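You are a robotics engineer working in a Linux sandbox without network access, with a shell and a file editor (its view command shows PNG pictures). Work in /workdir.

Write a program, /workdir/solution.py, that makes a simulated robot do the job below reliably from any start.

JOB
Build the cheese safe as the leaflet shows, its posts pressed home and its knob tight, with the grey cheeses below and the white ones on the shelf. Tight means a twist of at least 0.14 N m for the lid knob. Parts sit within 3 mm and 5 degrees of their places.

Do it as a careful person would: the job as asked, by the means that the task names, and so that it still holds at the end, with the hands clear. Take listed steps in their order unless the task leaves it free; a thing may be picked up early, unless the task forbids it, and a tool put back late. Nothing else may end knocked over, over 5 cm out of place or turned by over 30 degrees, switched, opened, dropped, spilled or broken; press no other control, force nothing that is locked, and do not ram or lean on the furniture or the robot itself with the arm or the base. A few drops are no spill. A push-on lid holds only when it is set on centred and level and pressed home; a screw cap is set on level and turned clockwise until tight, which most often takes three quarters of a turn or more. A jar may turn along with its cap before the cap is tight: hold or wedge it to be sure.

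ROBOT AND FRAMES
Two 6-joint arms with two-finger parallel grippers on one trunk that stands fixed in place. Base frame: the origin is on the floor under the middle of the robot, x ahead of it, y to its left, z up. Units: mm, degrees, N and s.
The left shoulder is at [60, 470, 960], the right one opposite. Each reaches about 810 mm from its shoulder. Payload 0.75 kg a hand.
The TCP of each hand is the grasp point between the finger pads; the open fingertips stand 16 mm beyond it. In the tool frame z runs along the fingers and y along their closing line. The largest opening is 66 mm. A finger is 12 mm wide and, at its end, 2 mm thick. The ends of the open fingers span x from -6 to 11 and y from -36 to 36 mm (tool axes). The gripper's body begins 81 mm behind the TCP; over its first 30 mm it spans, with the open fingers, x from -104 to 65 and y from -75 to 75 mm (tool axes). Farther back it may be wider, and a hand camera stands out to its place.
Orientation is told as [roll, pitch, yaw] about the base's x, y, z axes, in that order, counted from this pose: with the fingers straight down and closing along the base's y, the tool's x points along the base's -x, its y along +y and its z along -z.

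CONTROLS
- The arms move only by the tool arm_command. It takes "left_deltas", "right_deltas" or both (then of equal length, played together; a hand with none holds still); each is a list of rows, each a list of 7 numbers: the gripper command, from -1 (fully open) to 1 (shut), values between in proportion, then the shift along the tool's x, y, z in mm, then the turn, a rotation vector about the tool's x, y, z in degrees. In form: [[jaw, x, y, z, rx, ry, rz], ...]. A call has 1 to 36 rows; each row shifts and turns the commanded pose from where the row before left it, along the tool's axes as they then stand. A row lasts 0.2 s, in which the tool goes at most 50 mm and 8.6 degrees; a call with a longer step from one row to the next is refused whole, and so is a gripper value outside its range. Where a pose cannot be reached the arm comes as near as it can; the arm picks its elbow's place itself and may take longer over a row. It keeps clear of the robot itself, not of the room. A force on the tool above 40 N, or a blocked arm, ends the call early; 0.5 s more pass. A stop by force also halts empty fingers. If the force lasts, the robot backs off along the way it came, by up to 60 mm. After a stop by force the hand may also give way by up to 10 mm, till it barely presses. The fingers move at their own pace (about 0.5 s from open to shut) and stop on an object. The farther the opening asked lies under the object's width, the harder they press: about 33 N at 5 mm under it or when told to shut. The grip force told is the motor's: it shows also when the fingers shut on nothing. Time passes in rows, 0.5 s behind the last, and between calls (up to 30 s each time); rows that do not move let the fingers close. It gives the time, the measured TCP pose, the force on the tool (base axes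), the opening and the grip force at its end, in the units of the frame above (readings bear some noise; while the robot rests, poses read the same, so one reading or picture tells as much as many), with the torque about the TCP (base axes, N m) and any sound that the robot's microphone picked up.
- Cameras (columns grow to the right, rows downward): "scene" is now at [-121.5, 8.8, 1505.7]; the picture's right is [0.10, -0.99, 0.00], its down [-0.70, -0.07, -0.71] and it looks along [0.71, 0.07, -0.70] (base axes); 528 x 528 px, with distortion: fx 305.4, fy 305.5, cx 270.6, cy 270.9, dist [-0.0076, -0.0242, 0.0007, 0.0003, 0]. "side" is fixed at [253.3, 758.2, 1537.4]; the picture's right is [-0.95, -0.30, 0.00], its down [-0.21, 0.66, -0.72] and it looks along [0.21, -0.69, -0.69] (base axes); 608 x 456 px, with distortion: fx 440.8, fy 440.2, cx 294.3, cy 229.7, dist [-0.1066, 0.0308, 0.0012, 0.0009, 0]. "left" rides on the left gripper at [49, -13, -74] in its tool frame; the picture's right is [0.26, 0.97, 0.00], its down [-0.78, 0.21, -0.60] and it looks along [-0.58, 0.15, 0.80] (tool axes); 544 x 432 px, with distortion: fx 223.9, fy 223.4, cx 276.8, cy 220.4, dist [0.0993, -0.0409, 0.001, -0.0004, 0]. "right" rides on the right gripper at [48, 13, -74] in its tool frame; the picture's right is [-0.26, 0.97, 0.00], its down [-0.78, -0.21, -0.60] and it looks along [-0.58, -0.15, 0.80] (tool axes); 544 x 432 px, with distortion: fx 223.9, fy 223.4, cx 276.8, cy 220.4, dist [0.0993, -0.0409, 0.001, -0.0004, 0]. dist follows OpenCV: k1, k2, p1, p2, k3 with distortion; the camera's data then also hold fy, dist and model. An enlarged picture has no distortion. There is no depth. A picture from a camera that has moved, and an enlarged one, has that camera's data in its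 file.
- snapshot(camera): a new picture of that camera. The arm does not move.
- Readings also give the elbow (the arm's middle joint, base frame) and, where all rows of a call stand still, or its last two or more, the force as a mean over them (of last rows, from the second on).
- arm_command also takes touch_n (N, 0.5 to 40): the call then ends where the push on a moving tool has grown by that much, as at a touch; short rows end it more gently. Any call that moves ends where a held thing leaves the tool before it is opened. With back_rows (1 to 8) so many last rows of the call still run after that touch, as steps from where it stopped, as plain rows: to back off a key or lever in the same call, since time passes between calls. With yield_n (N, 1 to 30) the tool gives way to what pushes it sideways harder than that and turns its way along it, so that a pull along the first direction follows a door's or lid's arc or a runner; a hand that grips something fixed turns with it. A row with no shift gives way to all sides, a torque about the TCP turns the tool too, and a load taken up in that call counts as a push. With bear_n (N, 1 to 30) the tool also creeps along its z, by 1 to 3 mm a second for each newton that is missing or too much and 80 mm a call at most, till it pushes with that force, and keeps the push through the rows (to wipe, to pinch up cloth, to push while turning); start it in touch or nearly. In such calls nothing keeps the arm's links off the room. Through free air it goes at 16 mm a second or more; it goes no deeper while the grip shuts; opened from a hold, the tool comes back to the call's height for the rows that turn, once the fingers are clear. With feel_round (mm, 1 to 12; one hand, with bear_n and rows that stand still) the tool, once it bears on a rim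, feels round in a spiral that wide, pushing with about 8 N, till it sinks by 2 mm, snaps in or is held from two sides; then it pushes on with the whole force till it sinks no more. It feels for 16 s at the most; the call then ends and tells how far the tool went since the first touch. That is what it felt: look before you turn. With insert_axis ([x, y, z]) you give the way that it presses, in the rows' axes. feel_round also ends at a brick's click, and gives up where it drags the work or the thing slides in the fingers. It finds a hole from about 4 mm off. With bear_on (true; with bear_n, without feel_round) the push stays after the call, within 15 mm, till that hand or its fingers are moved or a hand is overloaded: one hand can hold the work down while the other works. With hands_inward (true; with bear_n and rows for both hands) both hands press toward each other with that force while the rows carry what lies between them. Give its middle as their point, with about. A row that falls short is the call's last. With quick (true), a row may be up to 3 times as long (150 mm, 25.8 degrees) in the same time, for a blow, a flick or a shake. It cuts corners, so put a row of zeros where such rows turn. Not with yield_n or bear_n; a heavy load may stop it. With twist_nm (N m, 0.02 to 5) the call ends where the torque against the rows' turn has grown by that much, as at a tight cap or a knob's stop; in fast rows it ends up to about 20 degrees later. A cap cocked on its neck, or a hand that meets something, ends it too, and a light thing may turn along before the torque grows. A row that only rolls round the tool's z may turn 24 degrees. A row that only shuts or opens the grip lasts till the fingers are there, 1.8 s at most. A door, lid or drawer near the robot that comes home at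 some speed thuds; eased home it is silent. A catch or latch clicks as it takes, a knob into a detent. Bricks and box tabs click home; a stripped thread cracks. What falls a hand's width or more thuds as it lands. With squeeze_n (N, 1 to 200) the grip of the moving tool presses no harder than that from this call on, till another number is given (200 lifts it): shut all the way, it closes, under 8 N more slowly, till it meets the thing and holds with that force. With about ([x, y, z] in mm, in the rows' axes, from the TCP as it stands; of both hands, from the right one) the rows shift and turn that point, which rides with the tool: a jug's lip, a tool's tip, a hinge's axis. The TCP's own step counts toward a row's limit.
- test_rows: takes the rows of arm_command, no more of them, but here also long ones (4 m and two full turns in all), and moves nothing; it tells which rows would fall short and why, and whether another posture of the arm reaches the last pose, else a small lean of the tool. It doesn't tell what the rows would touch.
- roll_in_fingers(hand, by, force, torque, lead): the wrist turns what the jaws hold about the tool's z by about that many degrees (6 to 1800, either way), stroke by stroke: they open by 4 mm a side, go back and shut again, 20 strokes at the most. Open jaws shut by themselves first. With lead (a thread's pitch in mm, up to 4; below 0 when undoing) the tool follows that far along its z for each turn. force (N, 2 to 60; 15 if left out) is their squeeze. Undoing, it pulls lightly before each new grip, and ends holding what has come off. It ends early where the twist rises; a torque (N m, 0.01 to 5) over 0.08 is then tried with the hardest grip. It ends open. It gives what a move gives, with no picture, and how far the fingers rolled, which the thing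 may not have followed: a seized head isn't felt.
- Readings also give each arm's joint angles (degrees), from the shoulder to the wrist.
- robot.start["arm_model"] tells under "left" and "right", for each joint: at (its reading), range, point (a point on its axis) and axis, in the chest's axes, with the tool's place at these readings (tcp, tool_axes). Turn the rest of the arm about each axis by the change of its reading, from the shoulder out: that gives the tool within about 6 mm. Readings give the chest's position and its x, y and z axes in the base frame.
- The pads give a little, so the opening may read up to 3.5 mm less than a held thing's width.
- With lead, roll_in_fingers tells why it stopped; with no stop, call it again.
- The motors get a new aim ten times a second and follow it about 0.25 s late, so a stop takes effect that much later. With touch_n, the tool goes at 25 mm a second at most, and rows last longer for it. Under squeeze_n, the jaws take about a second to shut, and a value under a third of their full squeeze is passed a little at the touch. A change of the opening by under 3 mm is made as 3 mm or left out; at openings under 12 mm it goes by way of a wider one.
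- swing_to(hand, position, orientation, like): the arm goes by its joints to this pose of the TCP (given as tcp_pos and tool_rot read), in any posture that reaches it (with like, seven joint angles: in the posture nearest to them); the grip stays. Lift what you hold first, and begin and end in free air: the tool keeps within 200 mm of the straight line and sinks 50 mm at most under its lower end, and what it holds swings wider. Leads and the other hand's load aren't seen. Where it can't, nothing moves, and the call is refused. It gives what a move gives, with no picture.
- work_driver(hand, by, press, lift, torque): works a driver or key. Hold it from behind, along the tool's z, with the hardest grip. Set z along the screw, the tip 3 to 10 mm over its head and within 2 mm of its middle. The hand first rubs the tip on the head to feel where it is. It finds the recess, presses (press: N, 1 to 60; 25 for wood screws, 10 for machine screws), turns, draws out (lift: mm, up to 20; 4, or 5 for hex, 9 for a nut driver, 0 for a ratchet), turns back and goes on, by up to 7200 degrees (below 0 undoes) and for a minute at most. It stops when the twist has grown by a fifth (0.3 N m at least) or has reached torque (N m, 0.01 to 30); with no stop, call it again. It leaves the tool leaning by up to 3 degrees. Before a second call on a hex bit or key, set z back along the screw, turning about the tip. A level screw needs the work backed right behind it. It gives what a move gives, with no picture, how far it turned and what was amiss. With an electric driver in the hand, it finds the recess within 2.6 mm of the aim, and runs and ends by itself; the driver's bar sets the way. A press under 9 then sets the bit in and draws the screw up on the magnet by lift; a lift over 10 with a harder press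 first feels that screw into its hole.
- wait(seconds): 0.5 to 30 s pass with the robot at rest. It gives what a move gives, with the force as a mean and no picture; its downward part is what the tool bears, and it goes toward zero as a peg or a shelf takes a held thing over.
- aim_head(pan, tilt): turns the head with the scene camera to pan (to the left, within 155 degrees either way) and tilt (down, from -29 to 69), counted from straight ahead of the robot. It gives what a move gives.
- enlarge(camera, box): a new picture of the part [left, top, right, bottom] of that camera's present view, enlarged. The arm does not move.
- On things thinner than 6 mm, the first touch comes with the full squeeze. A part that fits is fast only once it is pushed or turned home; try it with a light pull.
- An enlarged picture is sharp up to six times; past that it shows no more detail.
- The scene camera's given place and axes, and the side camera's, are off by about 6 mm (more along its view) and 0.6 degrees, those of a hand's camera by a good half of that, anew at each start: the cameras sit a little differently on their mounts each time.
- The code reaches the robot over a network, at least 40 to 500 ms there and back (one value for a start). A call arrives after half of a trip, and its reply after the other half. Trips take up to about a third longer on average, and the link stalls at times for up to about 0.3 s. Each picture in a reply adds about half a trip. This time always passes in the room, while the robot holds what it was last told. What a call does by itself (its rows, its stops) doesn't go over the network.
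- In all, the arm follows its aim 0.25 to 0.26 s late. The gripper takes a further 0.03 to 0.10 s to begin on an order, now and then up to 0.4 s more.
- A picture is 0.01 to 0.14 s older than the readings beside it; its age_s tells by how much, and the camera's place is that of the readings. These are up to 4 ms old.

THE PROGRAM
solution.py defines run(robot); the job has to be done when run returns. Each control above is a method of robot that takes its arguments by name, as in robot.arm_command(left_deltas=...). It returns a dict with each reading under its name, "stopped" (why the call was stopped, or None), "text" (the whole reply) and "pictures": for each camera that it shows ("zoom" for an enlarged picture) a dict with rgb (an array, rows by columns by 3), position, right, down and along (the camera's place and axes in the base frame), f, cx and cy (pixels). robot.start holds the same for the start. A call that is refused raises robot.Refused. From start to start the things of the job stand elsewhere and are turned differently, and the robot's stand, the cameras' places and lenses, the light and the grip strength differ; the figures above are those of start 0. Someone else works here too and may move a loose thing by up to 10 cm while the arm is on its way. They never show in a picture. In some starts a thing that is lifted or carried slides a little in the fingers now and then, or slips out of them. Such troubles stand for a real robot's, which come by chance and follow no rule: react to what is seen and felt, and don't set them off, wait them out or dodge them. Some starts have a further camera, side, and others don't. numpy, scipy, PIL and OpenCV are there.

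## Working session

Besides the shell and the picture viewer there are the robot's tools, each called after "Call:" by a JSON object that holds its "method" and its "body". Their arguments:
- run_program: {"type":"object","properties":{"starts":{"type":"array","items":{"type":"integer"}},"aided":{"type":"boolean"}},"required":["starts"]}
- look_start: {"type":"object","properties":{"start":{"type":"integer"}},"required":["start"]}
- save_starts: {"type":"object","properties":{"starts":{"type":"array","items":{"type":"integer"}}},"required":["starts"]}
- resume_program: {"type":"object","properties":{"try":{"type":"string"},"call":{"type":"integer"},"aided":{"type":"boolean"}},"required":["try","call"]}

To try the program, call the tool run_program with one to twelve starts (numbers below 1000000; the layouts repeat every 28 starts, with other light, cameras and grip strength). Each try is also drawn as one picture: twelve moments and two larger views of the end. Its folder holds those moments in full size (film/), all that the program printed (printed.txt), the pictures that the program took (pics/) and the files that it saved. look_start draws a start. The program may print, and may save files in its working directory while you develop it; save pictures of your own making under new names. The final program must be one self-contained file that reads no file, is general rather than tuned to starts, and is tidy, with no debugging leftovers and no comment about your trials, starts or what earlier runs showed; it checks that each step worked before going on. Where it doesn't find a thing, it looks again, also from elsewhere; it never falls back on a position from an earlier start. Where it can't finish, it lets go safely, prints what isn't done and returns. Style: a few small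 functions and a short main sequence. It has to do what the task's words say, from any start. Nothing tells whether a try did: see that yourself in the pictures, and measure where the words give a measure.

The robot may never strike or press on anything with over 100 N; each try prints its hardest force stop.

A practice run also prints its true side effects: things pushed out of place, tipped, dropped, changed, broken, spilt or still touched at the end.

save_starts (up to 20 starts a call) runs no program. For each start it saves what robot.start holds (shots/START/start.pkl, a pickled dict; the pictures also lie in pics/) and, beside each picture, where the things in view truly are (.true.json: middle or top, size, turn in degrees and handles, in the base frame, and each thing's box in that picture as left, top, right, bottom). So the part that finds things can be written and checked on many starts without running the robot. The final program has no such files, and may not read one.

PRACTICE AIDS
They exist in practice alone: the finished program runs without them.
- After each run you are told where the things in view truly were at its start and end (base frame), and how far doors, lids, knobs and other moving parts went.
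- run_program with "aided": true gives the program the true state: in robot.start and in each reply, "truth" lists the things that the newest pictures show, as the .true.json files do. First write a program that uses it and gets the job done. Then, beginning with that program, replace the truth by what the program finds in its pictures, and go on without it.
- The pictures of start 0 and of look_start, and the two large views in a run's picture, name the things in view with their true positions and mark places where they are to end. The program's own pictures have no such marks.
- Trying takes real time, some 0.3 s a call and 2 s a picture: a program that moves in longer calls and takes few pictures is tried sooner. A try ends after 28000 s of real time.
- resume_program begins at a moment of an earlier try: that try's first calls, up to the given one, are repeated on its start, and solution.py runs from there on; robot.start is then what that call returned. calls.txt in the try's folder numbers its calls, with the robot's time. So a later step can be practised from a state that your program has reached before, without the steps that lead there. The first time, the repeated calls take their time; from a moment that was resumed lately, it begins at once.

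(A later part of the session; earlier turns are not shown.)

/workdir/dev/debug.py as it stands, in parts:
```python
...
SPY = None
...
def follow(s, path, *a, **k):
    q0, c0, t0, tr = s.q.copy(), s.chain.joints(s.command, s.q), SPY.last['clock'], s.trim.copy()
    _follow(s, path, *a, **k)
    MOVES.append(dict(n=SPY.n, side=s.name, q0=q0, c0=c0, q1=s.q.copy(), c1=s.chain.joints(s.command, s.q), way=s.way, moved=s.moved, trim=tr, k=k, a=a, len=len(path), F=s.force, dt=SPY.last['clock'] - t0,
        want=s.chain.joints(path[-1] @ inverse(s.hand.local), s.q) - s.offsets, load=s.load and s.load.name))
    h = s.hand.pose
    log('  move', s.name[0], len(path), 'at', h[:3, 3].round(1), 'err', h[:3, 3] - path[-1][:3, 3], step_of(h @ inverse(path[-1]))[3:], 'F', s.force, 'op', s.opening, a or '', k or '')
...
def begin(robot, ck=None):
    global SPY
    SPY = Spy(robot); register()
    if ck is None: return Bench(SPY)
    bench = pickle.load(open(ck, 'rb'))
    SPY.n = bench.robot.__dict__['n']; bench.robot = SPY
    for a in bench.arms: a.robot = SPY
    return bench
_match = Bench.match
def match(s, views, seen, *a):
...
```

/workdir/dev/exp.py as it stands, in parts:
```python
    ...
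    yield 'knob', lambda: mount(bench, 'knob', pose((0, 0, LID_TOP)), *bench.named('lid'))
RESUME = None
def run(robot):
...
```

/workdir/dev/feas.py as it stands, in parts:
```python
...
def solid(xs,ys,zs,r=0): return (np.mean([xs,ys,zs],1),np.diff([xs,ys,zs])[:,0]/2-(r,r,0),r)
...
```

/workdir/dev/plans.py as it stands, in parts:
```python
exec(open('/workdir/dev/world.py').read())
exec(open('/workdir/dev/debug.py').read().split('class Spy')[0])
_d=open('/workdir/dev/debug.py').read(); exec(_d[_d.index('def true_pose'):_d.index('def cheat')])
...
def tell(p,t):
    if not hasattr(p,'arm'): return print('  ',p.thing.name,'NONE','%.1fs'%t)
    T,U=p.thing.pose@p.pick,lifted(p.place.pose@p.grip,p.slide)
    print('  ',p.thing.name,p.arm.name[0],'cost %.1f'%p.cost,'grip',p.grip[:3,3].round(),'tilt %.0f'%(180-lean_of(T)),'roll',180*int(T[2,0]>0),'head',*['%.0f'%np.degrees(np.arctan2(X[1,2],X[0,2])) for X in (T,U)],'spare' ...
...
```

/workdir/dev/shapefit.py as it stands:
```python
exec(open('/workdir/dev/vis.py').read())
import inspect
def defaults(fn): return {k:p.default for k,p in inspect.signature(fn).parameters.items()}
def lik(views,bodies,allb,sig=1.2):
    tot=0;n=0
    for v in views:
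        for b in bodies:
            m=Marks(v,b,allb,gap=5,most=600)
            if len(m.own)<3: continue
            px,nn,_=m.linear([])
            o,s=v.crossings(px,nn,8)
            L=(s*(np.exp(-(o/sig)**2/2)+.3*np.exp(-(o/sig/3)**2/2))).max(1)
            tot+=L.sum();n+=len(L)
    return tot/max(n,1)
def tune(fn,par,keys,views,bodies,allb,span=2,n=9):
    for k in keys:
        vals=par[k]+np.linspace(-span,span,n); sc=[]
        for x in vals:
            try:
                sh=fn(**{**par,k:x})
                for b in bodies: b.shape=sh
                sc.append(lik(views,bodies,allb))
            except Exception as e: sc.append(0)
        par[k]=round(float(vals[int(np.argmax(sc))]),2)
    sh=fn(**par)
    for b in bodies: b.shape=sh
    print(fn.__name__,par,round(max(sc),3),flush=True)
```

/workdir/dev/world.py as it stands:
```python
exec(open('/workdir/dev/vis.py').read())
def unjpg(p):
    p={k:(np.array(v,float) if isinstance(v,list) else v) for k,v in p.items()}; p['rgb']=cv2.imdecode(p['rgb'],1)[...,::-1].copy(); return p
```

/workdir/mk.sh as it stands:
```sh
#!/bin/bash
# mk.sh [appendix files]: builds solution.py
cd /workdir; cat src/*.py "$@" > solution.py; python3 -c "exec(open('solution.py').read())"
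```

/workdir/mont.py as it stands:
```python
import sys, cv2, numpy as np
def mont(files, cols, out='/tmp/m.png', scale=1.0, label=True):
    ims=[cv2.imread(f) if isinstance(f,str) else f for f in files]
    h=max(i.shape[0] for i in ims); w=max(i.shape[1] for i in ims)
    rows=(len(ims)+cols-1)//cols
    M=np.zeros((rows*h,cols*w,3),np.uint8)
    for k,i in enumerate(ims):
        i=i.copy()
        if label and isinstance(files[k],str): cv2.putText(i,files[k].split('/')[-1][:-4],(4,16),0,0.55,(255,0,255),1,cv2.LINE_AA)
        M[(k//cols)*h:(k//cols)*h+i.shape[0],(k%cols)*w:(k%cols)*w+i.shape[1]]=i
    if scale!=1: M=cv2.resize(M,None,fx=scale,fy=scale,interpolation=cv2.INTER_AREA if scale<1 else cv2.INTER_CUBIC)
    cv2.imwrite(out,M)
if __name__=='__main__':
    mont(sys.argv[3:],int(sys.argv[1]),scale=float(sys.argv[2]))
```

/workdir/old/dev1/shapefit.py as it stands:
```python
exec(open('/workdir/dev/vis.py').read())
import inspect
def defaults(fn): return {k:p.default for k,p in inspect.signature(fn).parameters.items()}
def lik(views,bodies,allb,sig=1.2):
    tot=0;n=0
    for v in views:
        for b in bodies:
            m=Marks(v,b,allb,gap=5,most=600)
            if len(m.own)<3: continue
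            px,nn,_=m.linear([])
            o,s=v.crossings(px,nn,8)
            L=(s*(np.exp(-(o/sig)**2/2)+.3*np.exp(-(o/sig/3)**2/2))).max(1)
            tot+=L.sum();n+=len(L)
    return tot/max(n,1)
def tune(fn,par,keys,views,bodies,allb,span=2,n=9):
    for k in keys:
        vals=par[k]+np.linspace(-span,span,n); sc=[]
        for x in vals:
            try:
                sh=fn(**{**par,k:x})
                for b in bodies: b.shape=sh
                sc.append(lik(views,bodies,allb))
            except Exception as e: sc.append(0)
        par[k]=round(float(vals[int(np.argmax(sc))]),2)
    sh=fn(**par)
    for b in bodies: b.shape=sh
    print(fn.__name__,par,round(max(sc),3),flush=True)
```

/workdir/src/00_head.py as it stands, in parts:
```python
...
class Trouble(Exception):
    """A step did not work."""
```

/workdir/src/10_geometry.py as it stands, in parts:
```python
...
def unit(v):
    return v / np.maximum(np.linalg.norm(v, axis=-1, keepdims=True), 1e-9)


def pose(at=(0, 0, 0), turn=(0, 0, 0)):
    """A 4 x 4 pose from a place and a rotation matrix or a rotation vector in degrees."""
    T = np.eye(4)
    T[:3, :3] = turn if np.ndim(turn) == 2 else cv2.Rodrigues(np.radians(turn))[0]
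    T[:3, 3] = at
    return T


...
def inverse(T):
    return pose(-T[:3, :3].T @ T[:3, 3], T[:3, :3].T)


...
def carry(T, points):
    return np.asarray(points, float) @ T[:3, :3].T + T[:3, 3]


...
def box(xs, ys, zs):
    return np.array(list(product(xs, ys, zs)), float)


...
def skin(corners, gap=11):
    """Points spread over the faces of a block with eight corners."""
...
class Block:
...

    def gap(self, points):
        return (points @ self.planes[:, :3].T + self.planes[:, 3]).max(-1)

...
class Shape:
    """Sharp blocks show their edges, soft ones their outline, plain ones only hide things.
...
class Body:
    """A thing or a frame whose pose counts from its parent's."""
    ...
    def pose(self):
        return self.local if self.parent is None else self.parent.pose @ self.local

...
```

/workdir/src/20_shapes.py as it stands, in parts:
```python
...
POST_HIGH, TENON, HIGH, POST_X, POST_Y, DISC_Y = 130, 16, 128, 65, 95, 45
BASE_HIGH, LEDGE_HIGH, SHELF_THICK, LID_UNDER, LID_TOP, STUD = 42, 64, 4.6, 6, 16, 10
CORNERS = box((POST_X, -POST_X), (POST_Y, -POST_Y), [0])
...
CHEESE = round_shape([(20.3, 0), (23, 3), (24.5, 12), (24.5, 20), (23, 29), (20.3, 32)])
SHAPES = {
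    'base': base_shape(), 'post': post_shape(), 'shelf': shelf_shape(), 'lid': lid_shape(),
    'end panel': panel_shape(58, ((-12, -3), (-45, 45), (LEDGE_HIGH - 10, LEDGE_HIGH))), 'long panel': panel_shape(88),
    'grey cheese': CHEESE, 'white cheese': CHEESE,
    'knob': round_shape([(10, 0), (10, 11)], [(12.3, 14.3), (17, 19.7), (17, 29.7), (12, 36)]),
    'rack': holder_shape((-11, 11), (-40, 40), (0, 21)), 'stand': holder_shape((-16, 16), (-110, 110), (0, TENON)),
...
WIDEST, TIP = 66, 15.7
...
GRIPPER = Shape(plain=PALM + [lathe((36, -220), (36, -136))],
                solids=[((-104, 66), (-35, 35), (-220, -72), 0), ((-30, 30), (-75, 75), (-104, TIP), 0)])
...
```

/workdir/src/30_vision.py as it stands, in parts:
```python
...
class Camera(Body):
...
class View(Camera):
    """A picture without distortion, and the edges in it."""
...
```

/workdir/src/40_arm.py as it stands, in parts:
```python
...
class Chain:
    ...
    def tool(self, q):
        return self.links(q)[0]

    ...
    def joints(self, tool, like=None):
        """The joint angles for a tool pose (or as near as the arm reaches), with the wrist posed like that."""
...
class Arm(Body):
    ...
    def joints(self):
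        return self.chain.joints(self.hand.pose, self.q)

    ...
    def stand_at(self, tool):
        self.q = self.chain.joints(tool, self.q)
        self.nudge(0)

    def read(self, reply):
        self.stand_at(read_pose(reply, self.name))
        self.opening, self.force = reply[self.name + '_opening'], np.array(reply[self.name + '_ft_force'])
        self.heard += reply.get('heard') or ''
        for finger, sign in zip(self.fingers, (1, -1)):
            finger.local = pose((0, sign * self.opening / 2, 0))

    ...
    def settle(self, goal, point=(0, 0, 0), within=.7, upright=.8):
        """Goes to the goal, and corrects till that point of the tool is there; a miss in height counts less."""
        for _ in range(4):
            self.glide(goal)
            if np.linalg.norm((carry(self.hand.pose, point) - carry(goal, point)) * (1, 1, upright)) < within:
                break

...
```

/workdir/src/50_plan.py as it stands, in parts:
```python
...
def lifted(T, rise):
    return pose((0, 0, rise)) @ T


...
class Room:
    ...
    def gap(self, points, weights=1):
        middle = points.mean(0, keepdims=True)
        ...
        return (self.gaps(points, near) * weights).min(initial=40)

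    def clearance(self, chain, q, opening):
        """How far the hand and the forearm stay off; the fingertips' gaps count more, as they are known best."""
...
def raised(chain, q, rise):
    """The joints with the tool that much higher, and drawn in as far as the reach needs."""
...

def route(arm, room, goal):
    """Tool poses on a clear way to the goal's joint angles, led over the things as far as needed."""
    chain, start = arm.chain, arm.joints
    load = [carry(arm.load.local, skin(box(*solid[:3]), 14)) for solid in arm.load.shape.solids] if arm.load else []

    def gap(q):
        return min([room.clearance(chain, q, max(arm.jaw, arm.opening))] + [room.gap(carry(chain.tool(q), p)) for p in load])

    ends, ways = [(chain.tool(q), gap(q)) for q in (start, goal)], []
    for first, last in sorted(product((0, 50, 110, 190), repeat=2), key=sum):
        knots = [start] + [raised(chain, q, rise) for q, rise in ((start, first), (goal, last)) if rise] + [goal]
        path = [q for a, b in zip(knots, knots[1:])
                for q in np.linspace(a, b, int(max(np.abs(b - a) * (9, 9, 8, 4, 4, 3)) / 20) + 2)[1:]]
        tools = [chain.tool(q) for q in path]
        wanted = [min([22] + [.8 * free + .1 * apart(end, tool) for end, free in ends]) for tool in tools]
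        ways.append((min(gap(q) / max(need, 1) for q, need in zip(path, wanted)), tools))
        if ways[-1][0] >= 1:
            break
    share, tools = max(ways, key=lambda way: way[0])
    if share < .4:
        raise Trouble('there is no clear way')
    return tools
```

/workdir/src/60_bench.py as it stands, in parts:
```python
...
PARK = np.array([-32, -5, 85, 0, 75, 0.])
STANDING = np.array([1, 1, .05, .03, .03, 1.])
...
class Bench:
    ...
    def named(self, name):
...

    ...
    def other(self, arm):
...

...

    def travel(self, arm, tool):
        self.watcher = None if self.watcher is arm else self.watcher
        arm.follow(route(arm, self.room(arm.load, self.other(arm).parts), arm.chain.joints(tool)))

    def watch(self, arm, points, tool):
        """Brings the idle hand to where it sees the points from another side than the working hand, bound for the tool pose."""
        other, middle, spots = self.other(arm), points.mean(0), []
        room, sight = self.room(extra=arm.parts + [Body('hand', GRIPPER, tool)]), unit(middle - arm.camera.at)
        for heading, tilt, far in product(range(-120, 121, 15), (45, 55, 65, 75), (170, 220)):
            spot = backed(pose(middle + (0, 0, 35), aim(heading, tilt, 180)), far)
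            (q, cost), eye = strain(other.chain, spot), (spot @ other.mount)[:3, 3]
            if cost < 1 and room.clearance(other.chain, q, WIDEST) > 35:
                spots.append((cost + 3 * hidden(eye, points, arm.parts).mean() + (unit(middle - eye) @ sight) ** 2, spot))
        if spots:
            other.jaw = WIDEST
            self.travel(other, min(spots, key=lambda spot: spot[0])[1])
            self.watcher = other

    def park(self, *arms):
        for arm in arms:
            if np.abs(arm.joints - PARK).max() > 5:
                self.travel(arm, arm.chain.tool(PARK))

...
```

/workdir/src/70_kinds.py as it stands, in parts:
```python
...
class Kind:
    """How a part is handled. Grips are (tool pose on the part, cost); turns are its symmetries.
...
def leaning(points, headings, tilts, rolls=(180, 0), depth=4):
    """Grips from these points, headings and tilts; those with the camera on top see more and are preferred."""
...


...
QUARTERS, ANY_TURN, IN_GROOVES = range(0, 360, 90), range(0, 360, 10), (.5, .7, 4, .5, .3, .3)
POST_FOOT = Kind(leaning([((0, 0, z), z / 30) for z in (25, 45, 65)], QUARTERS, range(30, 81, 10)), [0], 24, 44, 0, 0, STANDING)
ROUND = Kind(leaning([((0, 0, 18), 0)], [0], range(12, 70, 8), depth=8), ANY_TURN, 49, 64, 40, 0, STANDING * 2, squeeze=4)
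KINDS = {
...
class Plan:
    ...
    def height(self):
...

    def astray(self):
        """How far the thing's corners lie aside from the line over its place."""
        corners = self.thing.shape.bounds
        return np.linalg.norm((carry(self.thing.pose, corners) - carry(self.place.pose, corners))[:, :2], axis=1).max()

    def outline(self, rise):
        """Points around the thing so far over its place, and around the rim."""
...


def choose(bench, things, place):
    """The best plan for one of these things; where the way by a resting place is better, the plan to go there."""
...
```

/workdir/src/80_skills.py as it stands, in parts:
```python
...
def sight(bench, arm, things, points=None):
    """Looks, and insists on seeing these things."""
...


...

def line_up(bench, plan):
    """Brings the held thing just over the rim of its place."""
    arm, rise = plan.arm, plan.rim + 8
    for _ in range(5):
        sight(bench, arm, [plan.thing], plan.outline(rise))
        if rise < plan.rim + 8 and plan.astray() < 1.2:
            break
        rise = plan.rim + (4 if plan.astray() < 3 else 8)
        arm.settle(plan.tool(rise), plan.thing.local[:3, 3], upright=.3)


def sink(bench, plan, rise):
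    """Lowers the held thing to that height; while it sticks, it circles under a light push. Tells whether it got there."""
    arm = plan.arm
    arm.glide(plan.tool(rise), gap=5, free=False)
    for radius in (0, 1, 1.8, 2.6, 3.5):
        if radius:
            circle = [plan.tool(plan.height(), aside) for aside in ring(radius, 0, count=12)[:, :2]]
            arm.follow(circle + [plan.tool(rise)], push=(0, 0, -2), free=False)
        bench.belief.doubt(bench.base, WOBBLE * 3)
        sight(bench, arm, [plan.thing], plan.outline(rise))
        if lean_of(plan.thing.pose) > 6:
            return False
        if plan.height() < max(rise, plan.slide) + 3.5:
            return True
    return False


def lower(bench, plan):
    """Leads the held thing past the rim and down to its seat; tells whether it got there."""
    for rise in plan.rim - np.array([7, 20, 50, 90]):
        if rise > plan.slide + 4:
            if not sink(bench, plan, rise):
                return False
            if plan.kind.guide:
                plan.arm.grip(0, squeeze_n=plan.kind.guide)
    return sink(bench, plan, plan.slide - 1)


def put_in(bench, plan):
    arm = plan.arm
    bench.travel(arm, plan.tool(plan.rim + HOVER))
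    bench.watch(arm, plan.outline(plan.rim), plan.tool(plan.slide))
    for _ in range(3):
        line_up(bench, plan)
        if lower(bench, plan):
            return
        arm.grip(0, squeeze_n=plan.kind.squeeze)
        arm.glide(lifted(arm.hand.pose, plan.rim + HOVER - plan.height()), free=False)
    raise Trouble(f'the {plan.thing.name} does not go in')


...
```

```bash
cd /workdir; for s in 3; do awk '/STEP end0/,/STEP shelf/' runs/017_start$s/log.txt | grep -E "PLAN|REL|TRUE|LEFT|fit.*end p:[0-9/.]* \|" | cut -c1-165; done; grep -h LEFT runs/017_start*/log.txt | grep -v post| cut -c1-100
```

```text
 347  656.2 PLAN end panel left final cost 1.7 grip [ -0.     6.1  123.56] tilt 30 roll 180 head -87 -0 spare 47 85 slide 0
 358  685.9   fit ['l221'] end p:114/0.96 | end p(2.5,2.2) | chi 2
 365  712.1   fit ['l221', 's1686', 'r467'] end p:475/0.82 | hand(0.8,0.1) end p(1.8,2.2) | chi 6
 372  719.7   fit ['l221', 's1686', 'r467'] end p:472/0.82 |  | chi 0
 377  724.7   fit ['l221', 's1686', 'r462'] end p:471/0.80 |  | chi 0
 382  729.6   fit ['l221', 's1693', 'r468'] end p:471/0.82 |  | chi 0
 382  729.6 REL None () [  1.09  -1.12 133.2   -0.04  -0.    -0.02]
 382  729.6    TRUE in base [  1.  91. 198.] tilt 0 yaw 0.0 | believed [  1.1  91.6 197.2] | base [520.0, 30.0, 805.0] -90.0 [519.9  29.6 828.3]
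 386  733.8   fit ['l221', 's1707', 'r486'] end p:470/0.85 |  | chi 1
 386  733.8 REL True (np.int64(123),) [  0.39  -1.57 126.49  -0.44   0.31   0.1 ]
 386  733.8    TRUE in base [  1.  91. 191.] tilt 1 yaw 0.0 | believed [  1.1  91.2 190.5] | base [520.0, 30.0, 805.0] -90.0 [519.9  29.5 828.3]
 391  739.4   fit ['l221', 's1726', 'r509'] end p:481/0.80 | end p(1.6,0.8) | chi 1
 395  745.7   fit ['l221', 's1722', 'r508'] end p:456/0.81 |  | chi 0
 395  745.7 REL True (np.int64(110),) [  0.57  -0.17 106.56   0.25   0.11  -0.01]
 395  745.7    TRUE in base [  0.  91. 171.] tilt 1 yaw 0.0 | believed [  0.4  91.2 170.6] | base [520.0, 30.0, 805.0] -90.0 [520.1  29.6 828.4]
 400  751.5   fit ['l221', 's1761', 'r563'] end p:410/0.75 | end p(0.6,0.4) | chi 0
 400  751.5 REL True (np.int64(80),) [ 0.24 -1.14 79.46 -0.28  0.41 -0.11]
 400  751.5    TRUE in base [  0.  91. 144.] tilt 1 yaw 0.0 | believed [  0.8  91.2 143.5] | base [520.0, 30.0, 805.0] -90.0 [520.   29.6 828.3]
 405  757.9   fit ['l221', 's1814', 'r572'] end p:383/0.75 | end p(4.5,1.3) | chi 19
 409  764.2   fit ['l221', 's1814', 'r572'] end p:378/0.74 | end p(1.7,0.8) | chi 4
 409  764.2 REL True (np.int64(40),) [-0.15 -0.39 41.64 -0.    0.6  -0.48]
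 409  764.2    TRUE in base [  0.  91. 101.] tilt 1 yaw 0.0 | believed [  0.4  91.  105.7] | base [520.0, 30.0, 805.0] -90.0 [520.   29.8 828.3]
 414  771.0   fit ['l221', 's1869', 'r571'] end p:348/0.76 | end p(1.9,1.3) | chi 3
 418  777.4   fit ['l221', 's1867', 'r571'] end p:350/0.79 | end p(2.7,1.1) | chi 2
 422  783.9   fit ['l221', 's1867', 'r571'] end p:353/0.78 | end p(2.1,1.1) | chi 2
 426  790.2   fit ['l221', 's1865', 'r572'] end p:344/0.78 | end p(3.0,1.6) | chi 4
 430  796.6   fit ['l221', 's1863', 'r571'] end p:352/0.77 | end p(2.7,1.3) | chi 3
 430  796.6 REL True (np.float64(-1.0),) [ 3.41 -1.61  3.48 -0.13 -0.91  0.03]
 430  796.6    TRUE in base [ 0. 91. 64.] tilt 0 yaw 0.0 | believed [ 1.5 92.9 67.4] | base [520.0, 31.0, 805.0] -90.0 [519.9  31.  828.1]
 435  802.8 LEFT end panel [ 0.28 -0.42  4.21  0.2  -0.22  0.26]
 435  802.8 PLAN end panel right final cost 2.6 grip [ -0.    -6.8  122.43] tilt 40 roll 180 head 88 1 spare 43 69 slide 0
 446  831.2   fit ['r221'] end p:126/0.94 | end p(3.9,0.8) | chi 2
 453  856.7   fit ['r221', 's1696', 'l476'] end p:385/0.77 | hand(1.1,0.2) end p(4.2,0.5) | chi 5
 458  861.5   fit ['r221', 's1698', 'l480'] end p:385/0.78 |  | chi 1
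 465  869.0   fit ['r221', 's1701', 'l484'] end p:385/0.79 |  | chi 0
 471  875.0   fit ['r221', 's1701', 'l479'] end p:379/0.79 |  | chi 0
 478  882.6   fit ['r221', 's1701', 'l477'] end p:380/0.77 |  | chi 0
 482  890.2 REL None () [ -1.06  -0.05 132.14  -0.07  -0.1    0.2 ]
 482  890.2    TRUE in base [  0. -92. 197.] tilt 0 yaw 0.0 | believed [  0.  -89.3 196.1] | base [520.0, 31.0, 805.0] -90.0 [519.7  31.  828.5]
 486  891.6   fit ['r221', 's1716', 'l495'] end p:381/0.77 |  | chi 0
 486  891.6 REL True (np.int64(123),) [  1.7    1.03 125.17   0.36  -0.02  -0.07]
 486  891.6    TRUE in base [  1. -92. 190.] tilt 1 yaw 0.0 | believed [  0.6 -92.2 189.2] | base [520.0, 31.0, 805.0] -90.0 [519.7  30.9 828.5]
 491  897.0   fit ['r221', 's1731', 'l517'] end p:367/0.79 | end p(0.7,0.4) | chi 1
 491  897.0 REL True (np.int64(110),) [  0.41   1.12 111.41   0.38   0.56   0.07]
 491  897.0    TRUE in base [  1. -91. 176.] tilt 1 yaw 0.0 | believed [  0.7 -91.5 175.5] | base [520.0, 31.0, 805.0] -90.0 [519.8  31.  828.5]
 496  903.1   fit ['r221', 's1770', 'l571'] end p:355/0.79 | end p(1.3,0.7) | chi 1
 496  903.1 REL True (np.int64(80),) [ 0.34  0.98 82.44 -0.15  0.41  0.  ]
 496  903.1    TRUE in base [  1. -91. 148.] tilt 1 yaw 0.0 | believed [  1.2 -91.3 146.5] | base [520.0, 31.0, 805.0] -90.0 [519.7  31.  828.5]
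 501  909.7   fit ['r221', 's1821', 'l572'] end p:347/0.72 | end p(0.9,0.5) | chi 1
 501  909.7 REL True (np.int64(40),) [ 0.54  0.92 42.09  0.2  -0.35  0.09]
 501  909.7    TRUE in base [  1. -91. 107.] tilt 0 yaw 0.0 | believed [  0.7 -90.6 106.1] | base [520.0, 31.0, 805.0] -90.0 [519.7  31.  828.4]
 506  916.1   fit ['r221', 's1873', 'l572'] end p:320/0.79 | end p(7.0,3.1) | chi 21
 506  916.1 REL True (np.float64(-1.0),) [ 6.92 -0.48  3.04 -0.58 -2.88  0.53]
 506  916.1    TRUE in base [  1. -91.  66.] tilt 0 yaw 0.0 | believed [  0.1 -94.2  66.7] | base [520.0, 31.0, 805.0] -90.0 [519.8  30.9 828.3]
 511  922.1 LEFT end panel [-0.16 -0.07 -0.58 -0.12  0.02  0.08]
 336  536.3 LEFT grey cheese [-1.41  0.97 -0.12  0.   -0.01  0.13]
 309  522.0 LEFT grey cheese [ 0.33  0.77 -0.09 -0.   -0.    0.  ]
 349  587.5 LEFT grey cheese [ 0.24 -1.07 -0.06  0.    0.    0.3 ]
 414  682.3 LEFT end panel [ 0.02  0.17  4.53  0.14 -0.06 -0.09]
 490  786.2 LEFT end panel [-0.18  0.44 -0.11 -0.33 -0.03 -0.15]
 326  545.3 LEFT grey cheese [ 2.93 -3.43 -0.04 -0.    0.   -0.18]
 314  587.5 LEFT grey cheese [ 1.57  0.7  -0.09 -0.    0.    0.16]
 347  656.2 LEFT grey cheese [-1.51 -1.18 -0.05  0.    0.   -0.12]
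 435  802.8 LEFT end panel [ 0.28 -0.42  4.21  0.2  -0.22  0.26]
 511  922.1 LEFT end panel [-0.16 -0.07 -0.58 -0.12  0.02  0.08]
 314  524.0 LEFT grey cheese [-0.16 -1.04 -0.08 -0.   -0.    0.28]
 344  578.7 LEFT grey cheese [ 0.47 -0.21 -0.04 -0.    0.   -0.1 ]
 419  681.3 LEFT end panel [ 0.37  0.36  0.31 -0.06 -0.28  0.05]
 500  787.7 LEFT end panel [ 0.26 -0.12 -0.52 -0.13  0.12  0.08]
 321  529.5 LEFT grey cheese [ 1.42  0.58 -0.09 -0.   -0.   -0.07]
```

```bash
cd /workdir; python3 mont.py 3 0.5 runs/017_start3/ov/038{0,1,2}.jpg runs/017_start3/ov/050{4,5,6}.jpg
```

```text
(no output)
```

View /tmp/m.png

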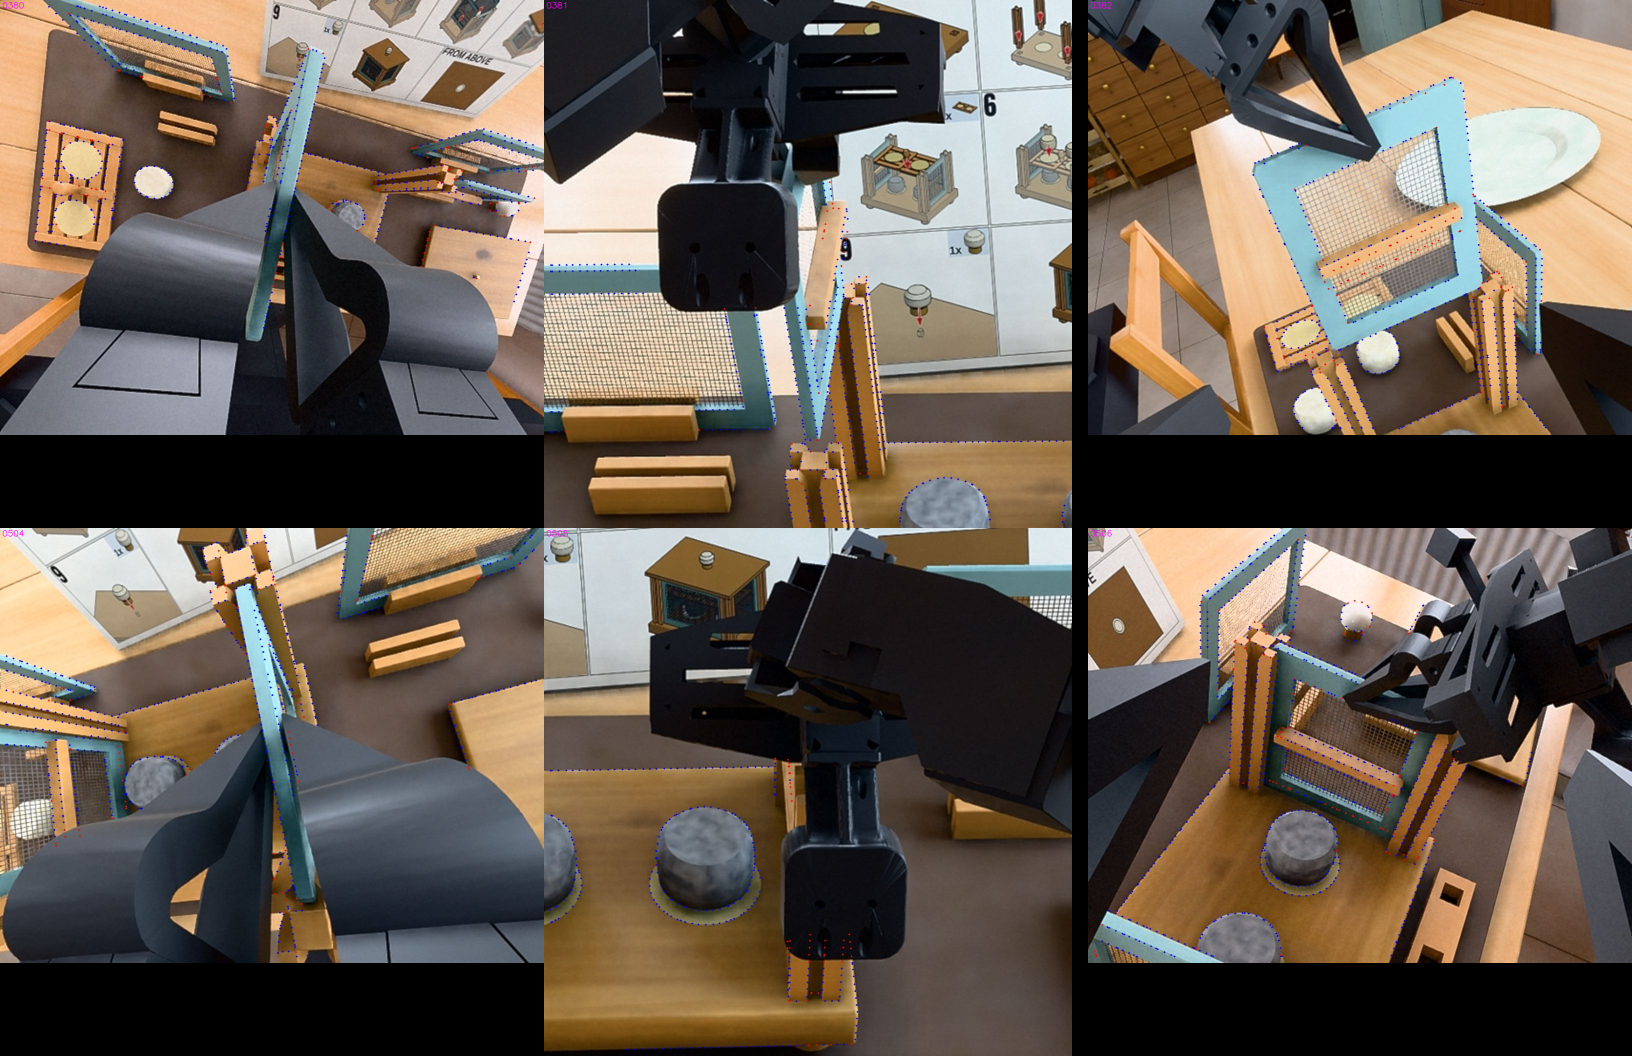

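```bash
cd /workdir; cat > /tmp/t.py <<'E'
exec(open('/workdir/dev/shapefit.py').read())
def load(run,n):
    d=pickle.load(open(f'/workdir/runs/{run}/views/{n:04d}.pkl','rb'))
    d['rgb']=cv2.imdecode(d['rgb'],1)[...,::-1].copy()
    v=View(d,Camera(d['name'],d,d['T'],None))
    sh={**SHAPES,'hand':GRIPPER}
    return v,[Body(nm,sh[nm],T) for nm,T,p in d['bodies'] if nm in sh],[p for nm,T,p in d['bodies'] if nm in sh]
sets=[]
for run,ns in (('017_start3',(365,372,377,381,382,453,458,465,471,482,486)),):
    for n in ns:
        v,bs,ps=load(run,n); sets.append((v,[b for b,p in zip(bs,ps) if p=='hand' and b.name=='end panel'],bs))
def mk(x0=-12,y=45,z0=58,z1=68,rail=17,inner=41,half=58,top=128):
    stile = np.vstack([box((-3, 3), (inner, half - 3), (0, top)), box((-3, 3), (inner, half), (3, top - 3))])
    rails = [box((-3, 3), (-inner, inner), zs) for zs in ((0, rail), (top - rail, top))]
    return Shape(sharp=[stile, stile * (1, -1, 1)] + rails + [box((x0,-3),(-y,y),(z0,z1))],plain=[box((-.3, .3), (-inner, inner), (rail, top - rail))])
par=defaults(mk)
for k in ['z0','z1','x0','y','z0','z1','rail','inner','half','top']:
    vals=par[k]+np.linspace(-3,3,13); sc=[]
    for x in vals:
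        sh=mk(**{**par,k:x}); t=0
        for v,b,bs in sets:
            b[0].shape=sh; t+=lik([v],b,bs)
        sc.append(t/len(sets))
    par[k]=vals[int(np.argmax(sc))]; print(k,par[k],np.round(np.array(sc)*1000).astype(int))
E
python3 /tmp/t.py; awk '/STEP grey0/,/STEP grey1/' runs/017_start22/log.txt | grep -E "PLAN|REL|TRUE|LEFT|TRUTH|fit.*grey :[0-9/.]* \|" | cut -c1-165 | tail -12
```

```text
 289  514.3   fit ['r221', 's1824', 'l571'] grey :67/0.97 |  | chi 0
 296  520.2   fit ['r221', 's1824', 'l571'] grey :76/1.00 | grey (0.5,2.1) | chi 1
 303  525.8   fit ['r221', 's1824', 'l571'] grey :79/0.96 | grey (0.2,0.5) | chi 0
 310  531.9   fit ['r221', 's1824', 'l571'] grey :66/0.97 | grey (0.3,0.6) | chi 0
 316  536.3   fit ['r221', 's1824', 'l571'] grey :66/0.97 | grey (0.1,0.6) | chi 0
 317  538.7 REL None () [-0.22 -0.27  4.25 -0.05 -0.24  0.02]
 317  538.7    TRUE in base [ -2.2 -46.   21. ] tilt 2 yaw -12.0 | believed [ -0.3 -44.7  20.2] | base [518.0, -72.0, 805.0] -91.0 [518.2 -72.4 828.1]
 321  540.0   fit ['r221', 's1824', 'l571'] grey :66/0.98 | grey (0.7,0.5) | chi 1
 321  540.0 REL True (np.float64(-1.0),) [ 3.58 -3.23 -1.28 -0.08 -0.73  0.46]
 321  540.0    TRUE in base [ -3.2 -48.1  16. ] tilt 0 yaw -12.0 | believed [ -3.2 -48.4  14.7] | base [518.0, -72.0, 805.0] -91.0 [518.3 -72.5 827.9]
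 326  545.3 LEFT grey cheese [ 2.93 -3.43 -0.04 -0.    0.   -0.18]
 326  545.3 TRUTH [('base', 518.0, -72.0, 805.0, 0, -91.0), ('grey cheese', 510.0, 100.0, 800.0, 0, -90.0), ('grey cheese', 514.0, -120.0, 842.0, 0, 77.0)]Traceback (most recent call last):
  File "/tmp/t.py", line 11, in <module>
    v,bs,ps=load(run,n); sets.append((v,[b for b,p in zip(bs,ps) if p=='hand' and b.name=='end panel'],bs))
            ~~~~^^^^^^^
  File "/tmp/t.py", line 3, in load
    d=pickle.load(open(f'/workdir/runs/{run}/views/{n:04d}.pkl','rb'))
                  ~~~~^^^^^^^^^^^^^^^^^^^^^^^^^^^^^^^^^^^^^^^^^^^^^^^
FileNotFoundError: [Errno 2] No such file or directory: '/workdir/runs/017_start3/views/0482.pkl'
```

```bash
cd /workdir; sed -i 's/(365,372,377,381,382,453,458,465,471,482,486)/(365,372,377,381,382,453,458,465,471,478,486)/' /tmp/t.py; python3 /tmp/t.py; for s in 6 22; do awk '/STEP grey1/,0' runs/017_start$s/log.txt | grep -E "PLAN" | cut -c1-165; done
```

```text
z0 61.0 [748 750 752 754 757 759 759 761 765 775 789 797 799]
z1 69.0 [738 730 727 730 738 761 799 833 837 808 771 744 732]
x0 -12.5 [762 778 806 828 843 844 837 821 795 767 749 741 737]
y 45.0 [838 839 837 838 839 841 844 844 840 833 828 827 826]
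z0 61.0 [802 804 807 813 824 838 844 836 824 811 805 801 798]
z1 69.0 [726 728 735 752 785 825 844 821 778 746 731 723 720]
rail 17.0 [736 744 754 771 801 831 844 829 805 783 774 776 785]
inner 41.0 [777 787 794 793 797 818 844 838 810 781 763 754 749]
half 58.0 [677 690 706 734 775 819 844 823 770 726 702 691 681]
top 128.0 [723 748 765 761 760 810 844 811 764 752 746 730 709]
 321  529.5 PLAN grey cheese left RELAY cost 1.2 grip [-2.19  6.02 23.66] tilt 28 roll 180 head -70 -30 spare 132 96 slide 0
 326  545.3 PLAN grey cheese left RELAY cost 1.2 grip [-1.24  7.02 22.71] tilt 36 roll 180 head -80 -20 spare 111 114 slide 0
```

```bash
cd /workdir; sed -i 's/BASE_HIGH, LEDGE_HIGH, SHELF_THICK, LID_UNDER, LID_TOP, STUD = 42, 64,/BASE_HIGH, LEDGE_HIGH, SHELF_THICK, LID_UNDER, LID_TOP, STUD = 42, 68.6,/; s/((-12, -3), (-45, 45), (LEDGE_HIGH - 10, LEDGE_HIGH))/((-12.5, -3), (-45, 45), (LEDGE_HIGH - 8, LEDGE_HIGH))/' src/20_shapes.py
cat > dev/ck.py <<'E'
# loads a checkpoint offline: b = ck('017_start6','grey0')
exec(open('/workdir/dev/plans.py').read().split("if __name__")[0])
import types
class Spy:
    pass
def log(*a): pass
def ck(run,tag):
    m=sys.modules['sol']=types.ModuleType('sol')
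    for k,v in list(globals().items()):
        if isinstance(v,type): setattr(m,k,v)
    return pickle.load(open(f'/workdir/runs/{run}/ck/{tag}.pkl','rb'))
def loadview(run,n):
    d=pickle.load(open(f'/workdir/runs/{run}/views/{n:04d}.pkl','rb'))
    d['rgb']=cv2.imdecode(d['rgb'],1)[...,::-1].copy()
    v=View(d,Camera(d['name'],d,d['T'],None)); sh={**SHAPES,'hand':GRIPPER}
    return v,[Body(nm,sh[nm],T) for nm,T,p in d['bodies'] if nm in sh],[p for nm,T,p in d['bodies'] if nm in sh]
E
cat > /tmp/t.py <<'E'
exec(open('/workdir/dev/ck.py').read())
b=ck('017_start6','grey0')
p=choose(b,[t for t in b.named('grey cheese') if t.parent is b.table],Body('grey cheese',CHEESE,pose((0,45,0)),b.base)); tell(p,0)
a=p.arm; a.stand_at(lifted(p.thing.pose@p.pick,40)); a.load=p.thing; p.thing.local,p.thing.parent=inverse(p.grip),a.hand; a.jaw=0;a.opening=48
o=b.other(a); o.stand_at(o.chain.tool(PARK))
room=b.room(a.load,o.parts); goal=a.chain.joints(p.tool(14)); chain=a.chain; start=a.joints
load=[carry(a.load.local, skin(box(*solid[:3]), 14)) for solid in a.load.shape.solids]
print(p.thing.at,p.place.at,start,goal)
for first,last in ((0,0),(110,110),(190,190)):
    knots = [start] + [raised(chain, q, rise) for q, rise in ((start, first), (goal, last)) if rise] + [goal]
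    path = [q for a_, b_ in zip(knots, knots[1:]) for q in np.linspace(a_, b_, int(max(np.abs(b_ - a_) * (9, 9, 8, 4, 4, 3)) / 20) + 2)[1:]]
    print([round(room.clearance(chain,q,48)) for q in path]); print([round(room.gap(carry(chain.tool(q),load[0]))) for q in path])
E
python3 /tmp/t.py
```

```text
   grey cheese l cost 1.2 grip [-2.  6. 24.] tilt 28 roll 180 head -70 -30 spare 132 96 95 slide 0 0.0s
[496.07 146.33 819.04] [401.   -20.   800.56] [  30.43   33.16   87.81 -155.68  -42.14  -61.85] [  59.97   40.42   76.31  -21.17   40.51 -136.61]
[16, 9, 0, 0, 0, 0, 0, 0, 0, 0, 0, 0, 0, 0, 0, 0, 0, 0, 0, 0, 0, 0, 0, 0, 0, 8, 22]
[2, 6, 11, 15, 19, 23, 27, 32, 36, 39, 40, 40, 40, 40, 40, 37, 34, 30, 25, 20, 15, 11, 15, 9, 3, 0, 0]
[29, 40, 40, 40, 40, 24, 40, 40, 40, 40, 40, 40, 40, 38, 40, 40, 40, 40, 40, 40, 40, 40, 40, 37, 35, 39, 40, 40, 40, 40, 38, 40, 40, 40, 29, 22, 22]
[29, 33, 33, 35, 12, 8, 15, 24, 34, 40, 40, 40, 40, 40, 40, 40, 40, 40, 40, 40, 40, 40, 40, 40, 40, 40, 40, 40, 40, 40, 40, 40, 40, 40, 40, 15, 0]
[28, 33, 40, 40, 40, 40, 40, 40, 40, 40, 40, 40, 40, 40, 40, 40, 40, 40, 40, 40, 40, 40, 40, 40, 40, 40, 40, 40, 40, 40, 40, 40, 40, 40, 40, 40, 40, 40, 40, 40, 40, 40, 40, 40, 34, 22, 21, 22]
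[24, 30, 29, 28, 28, 30, 33, 40, 40, 40, 40, 40, 40, 40, 40, 40, 40, 40, 40, 40, 40, 40, 40, 40, 40, 40, 40, 40, 40, 40, 40, 40, 40, 40, 40, 40, 40, 40, 40, 40, 40, 40, 40, 40, 40, 29, 9, 0]
```

```bash
cd /workdir; cat > /tmp/t.py <<'E'
exec(open('/workdir/dev/ck.py').read())
for run in sorted(glob.glob('/workdir/runs/017_start*')):
    last=None
    for f in sorted(glob.glob(run+'/views/*.pkl')):
        n=int(f[-8:-4])
        if n<250: continue
        d=pickle.load(open(f,'rb'))
        held=[T for nm,T,p in d['bodies'] if p=='hand' and 'cheese' in nm]
        if held:
            H=min([T for nm,T,p in d['bodies'] if nm=='hand'],key=lambda T:np.linalg.norm(T[:3,3]-held[0][:3,3]))
            c=carry(inverse(H)@held[0],(0,0,18))
            if last is None: print('\n',run[-7:],end=' ')
            if last is None or n>last+6: print(n,c.round(1),end=' '); last=n
        else: last=None
E
python3 /tmp/t.py | cut -c1-200; grep -i -n "slip\|slid\|moved\|someone" -r runs/017_start1/printed.txt runs/017_start1/calls.txt | head
```

```text
 _start0 301 [ 1.7 -0.1  8.8] 308 [ 2.3 -0.   5.9] 316 [ 2.3 -0.   5.9] 325 [ 2.3 -0.   5.8] 
 _start0 346 [4.4 0.2 9.5] 
 _start1 326 [-0.3 -0.4 11.9] 
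 _start2 287 [2.9 0.1 6. ] 294 [ 2.8 -0.   6. ] 302 [ 2.8 -0.1  5.9] 
 _start2 320 [4.  0.2 7.4] 331 [4.1 0.1 7.2] 338 [4.1 0.1 7.1] 
 start22 282 [ 2.9 -0.   8. ] 289 [ 2.9 -0.1  7.9] 296 [ 3.1 -0.1  7.9] 303 [ 3.2 -0.1  7.8] 310 [ 3.  -0.1  8. ] 319 [ 3.5 -0.   7.6] 
 start22 338 [ 4.3  0.1 10.8] 
 _start3 287 [ 2.1 -0.   6.2] 294 [ 2.2 -0.   6. ] 301 [ 2.4 -0.2  5.6] 308 [ 2.2 -0.1  5.9] 
 _start3 325 [2.2 0.1 7.2] 336 [2.3 0.  6.8] 
 _start4 283 [2.8 0.1 7. ] 290 [2.8 0.1 7.2] 297 [2.7 0.1 7.3] 304 [2.8 0.1 7.2] 
 _start4 325 [ 1.8 -0.1  7. ] 333 [1.9 0.2 6.6] 
 _start6 278 [-2.3 -0.4  8.9] 285 [-0.8 -0.1  6.3] 295 [-0.6 -0.   6. ] 306 [-0.6 -0.   6. ] 314 [-0.7  0.   6.2] 
 _start6 335 [ 1.6  0.7 10.4] 
```

```bash
cd /workdir; cat > /tmp/ed.py <<'E'
def sub(f,a,b,c=1):
    f='/workdir/'+f; s=open(f).read(); assert a in s,(f,a); open(f,'w').write(s.replace(a,b) if c==0 else s.replace(a,b,c))
def span(f,a,b,new):
    f='/workdir/'+f; s=open(f).read(); i=s.index(a); j=s.index(b,i+1) if b else len(s); open(f,'w').write(s[:i]+new+s[j:])
E
cp /tmp/ed.py dev/ed.py; python3 - <<'E'
exec(open('/workdir/dev/ed.py').read())
sub('src/10_geometry.py','''    def gap(self, points):
        return np.min([block.gap''','''    def skins(self):
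        """Points spread over each solid."""
        for *ranges, radius in self.solids:
            points = skin(box(*ranges), 14)
            yield np.c_[unit(points[:, :2]) * radius, points[:, 2]] if radius else points

    def gap(self, points):
        return np.min([block.gap''')
sub('src/50_plan.py',"[carry(arm.load.local, skin(box(*solid[:3]), 14)) for solid in arm.load.shape.solids] if","[carry(arm.load.local, points) for points in arm.load.shape.skins()] if")
sub('src/50_plan.py',"min(gap(q) / max(need, 1) for q, need","min((gap(q) + 1) / (need + 1) for q, need")
sub('src/50_plan.py','''    if share < .4:
        raise Trouble('there is no clear way')
    return tools''','''    return tools if share > least else None''')
sub('src/50_plan.py',"def route(arm, room, goal):","def route(arm, room, goal, least=.4):")
sub('src/50_plan.py','''as far as needed."""''','''as far as needed; or None."""''')
span('src/60_bench.py','    def travel(','    def watch(','''    def travel(self, arm, tool):
        path = route(arm, self.room(arm.load, self.other(arm).parts), arm.chain.joints(tool))
        if path is None:
            raise Trouble('there is no clear way')
        self.watcher = None if self.watcher is arm else self.watcher
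        arm.follow(path)

''')
span('src/60_bench.py','        if spots:','    def park(','''        for _, spot in sorted(spots, key=lambda spot: spot[0])[:8]:
            if route(other, room, other.chain.joints(spot), least=.9):
                self.travel(other, spot)
                self.watcher = other
                return

''')
sub('src/60_bench.py',"        other, middle, spots = self.other(arm), points.mean(0), []\n","        other, middle, spots = self.other(arm), points.mean(0), []\n        other.jaw = WIDEST\n")
sub('src/70_kinds.py',"ROUND = Kind(leaning([((0, 0, 18), 0)], [0], range(12, 70, 8), depth=8), ANY_TURN, 49, 64, 40, 0, STANDING * 2, squeeze=4)",
"ROUND = Kind(leaning([((0, 0, 19), 0)], [0], range(12, 70, 8), depth=3) + leaning([((0, 0, 18), 2)], [0], range(12, 70, 8), depth=7),\n             ANY_TURN, 49, 64, 40, 0, STANDING * 2, squeeze=4.5)")
span('src/80_skills.py','def line_up(','def sink(','''def line_up(bench, plan):
    """Brings the held thing just over the rim of its place."""
    arm, rise = plan.arm, plan.rim + 8
    for _ in range(5):
        sight(bench, arm, [plan.thing], plan.outline(rise))
        if plan.height() < plan.rim + 8 and plan.astray() < 1.6:
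            break
        rise = plan.rim + (4 if plan.astray() < 5 else 8)
        arm.settle(plan.tool(rise), plan.thing.local[:3, 3], upright=.3)


''')
sub('src/80_skills.py',"    return sink(bench, plan, plan.slide - 1)\n",'''    for _ in range(3):
        seated = sink(bench, plan, plan.slide - 1)
        if not seated or plan.astray() < 1.6 or plan.kind.guide:
            break
    return seated
''')
sub('src/70_kinds.py',"plan.kind.guide" if 0 else "        corners = self.thing.shape.bounds\n        return np.linalg.norm((carry(self.thing.pose, corners) - carry(self.place.pose, corners))[:, :2], axis=1).max()",
"        corners = self.thing.shape.bounds * ((0, 0, 1) if self.kind.turns is ANY_TURN else 1)\n        return np.linalg.norm((carry(self.thing.pose, corners) - carry(self.place.pose, corners))[:, :2], axis=1).max()")
sub('dev/debug.py',"    for a in bench.arms: a.robot = SPY\n","    for a in bench.arms: a.robot = SPY\n    for t in bench.things: t.shape = SHAPES[t.name]\n")
sub('dev/exp.py',"RESUME = None","RESUME = ('017_start3', 'end1')")
E
grep CHECKPOINT runs/017_start3/log.txt | tail -2; sed -n 509,513p runs/017_start3/calls.txt; ./mk.sh dev/debug.py dev/exp.py
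```

```text
 435  802.8 CHECKPOINT end0 call 435
 511  922.1 CHECKPOINT end1 call 511
509 922.4 s enlarge
510 922.9 s enlarge
511 923.4 s enlarge
512 932.9 s arm_command
513 937.1 s arm_command
```

Call:
{"method": "resume_program", "body": {"try": "017_start3", "call": 511, "aided": true}}

```text
start 3: the program ran to its end; ended at 1150 s after 104 calls; force stops 1, the hardest at 49 N; side effects: none; picture: runs/018_start3/film.png
truly, at the start (base frame, mm): cheese safe base middle [560.0, 30.0, 805.0], turned -90.0 degrees; end panel middle [596.0, 250.0, 848.0], turned -90.0 degrees; long panel middle [665.0, 280.0, 848.0], turned -90.0 degrees; end panel middle [596.0, -190.0, 848.0], turned -90.0 degrees; long panel middle [665.0, -220.0, 848.0], turned -90.0 degrees; slatted shelf middle [475.0, 395.0, 805.0], turned 0.0 degrees; grey goat cheese middle [510.0, 200.0, 800.0], turned -90.0 degrees; grey goat cheese middle [422.0, 302.0, 800.0], turned -94.0 degrees; white goat cheese middle [418.0, 236.0, 800.0], turned -176.0 degrees; white goat cheese middle [510.0, 285.0, 800.0], turned -90.0 degrees; cheese safe lid middle [461.0, -328.0, 797.0], turned -87.0 degrees; corner post middle [405.0, 120.0, 857.0], turned 180.0 degrees; corner post middle [405.0, 60.0, 857.0], turned 180.0 degrees; corner post middle [405.0, 0.0, 857.0], turned 180.0 degrees; corner post middle [405.0, -60.0, 857.0], turned 180.0 degrees; lid knob middle [605.0, -345.0, 802.0], turned 180.0 degrees
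truly, at the end (base frame, mm): cheese safe base middle [519.0, 32.0, 805.0], turned -89.0 degrees; end panel middle [519.0, 122.0, 890.0], turned 1.0 degrees; long panel middle [665.0, 280.0, 848.0], turned -90.0 degrees; end panel middle [521.0, -59.0, 890.0], turned -179.0 degrees; long panel middle [665.0, -220.0, 848.0], turned -90.0 degrees; slatted shelf middle [519.0, 33.0, 915.0], turned 91.0 degrees; grey goat cheese middle [520.0, 75.0, 842.0], turned 0.0 degrees; grey goat cheese middle [521.0, -13.0, 842.0], turned -123.0 degrees; white goat cheese middle [522.0, -14.0, 915.0], turned 76.0 degrees; white goat cheese middle [510.0, 285.0, 800.0], turned -90.0 degrees; cheese safe lid middle [461.0, -328.0, 797.0], turned -87.0 degrees; corner post middle [583.0, 128.0, 883.0], turned -90.0 degrees; corner post middle [453.0, 126.0, 883.0], turned -179.0 degrees; corner post middle [455.0, -64.0, 883.0], turned 90.0 degrees; corner post middle [585.0, -62.0, 883.0], turned 90.0 degrees; lid knob middle [605.0, -345.0, 802.0], turned 180.0 degrees
white1 RuntimeError(Trouble('stopped in row 5 (left hand): the force on the tool passed
```

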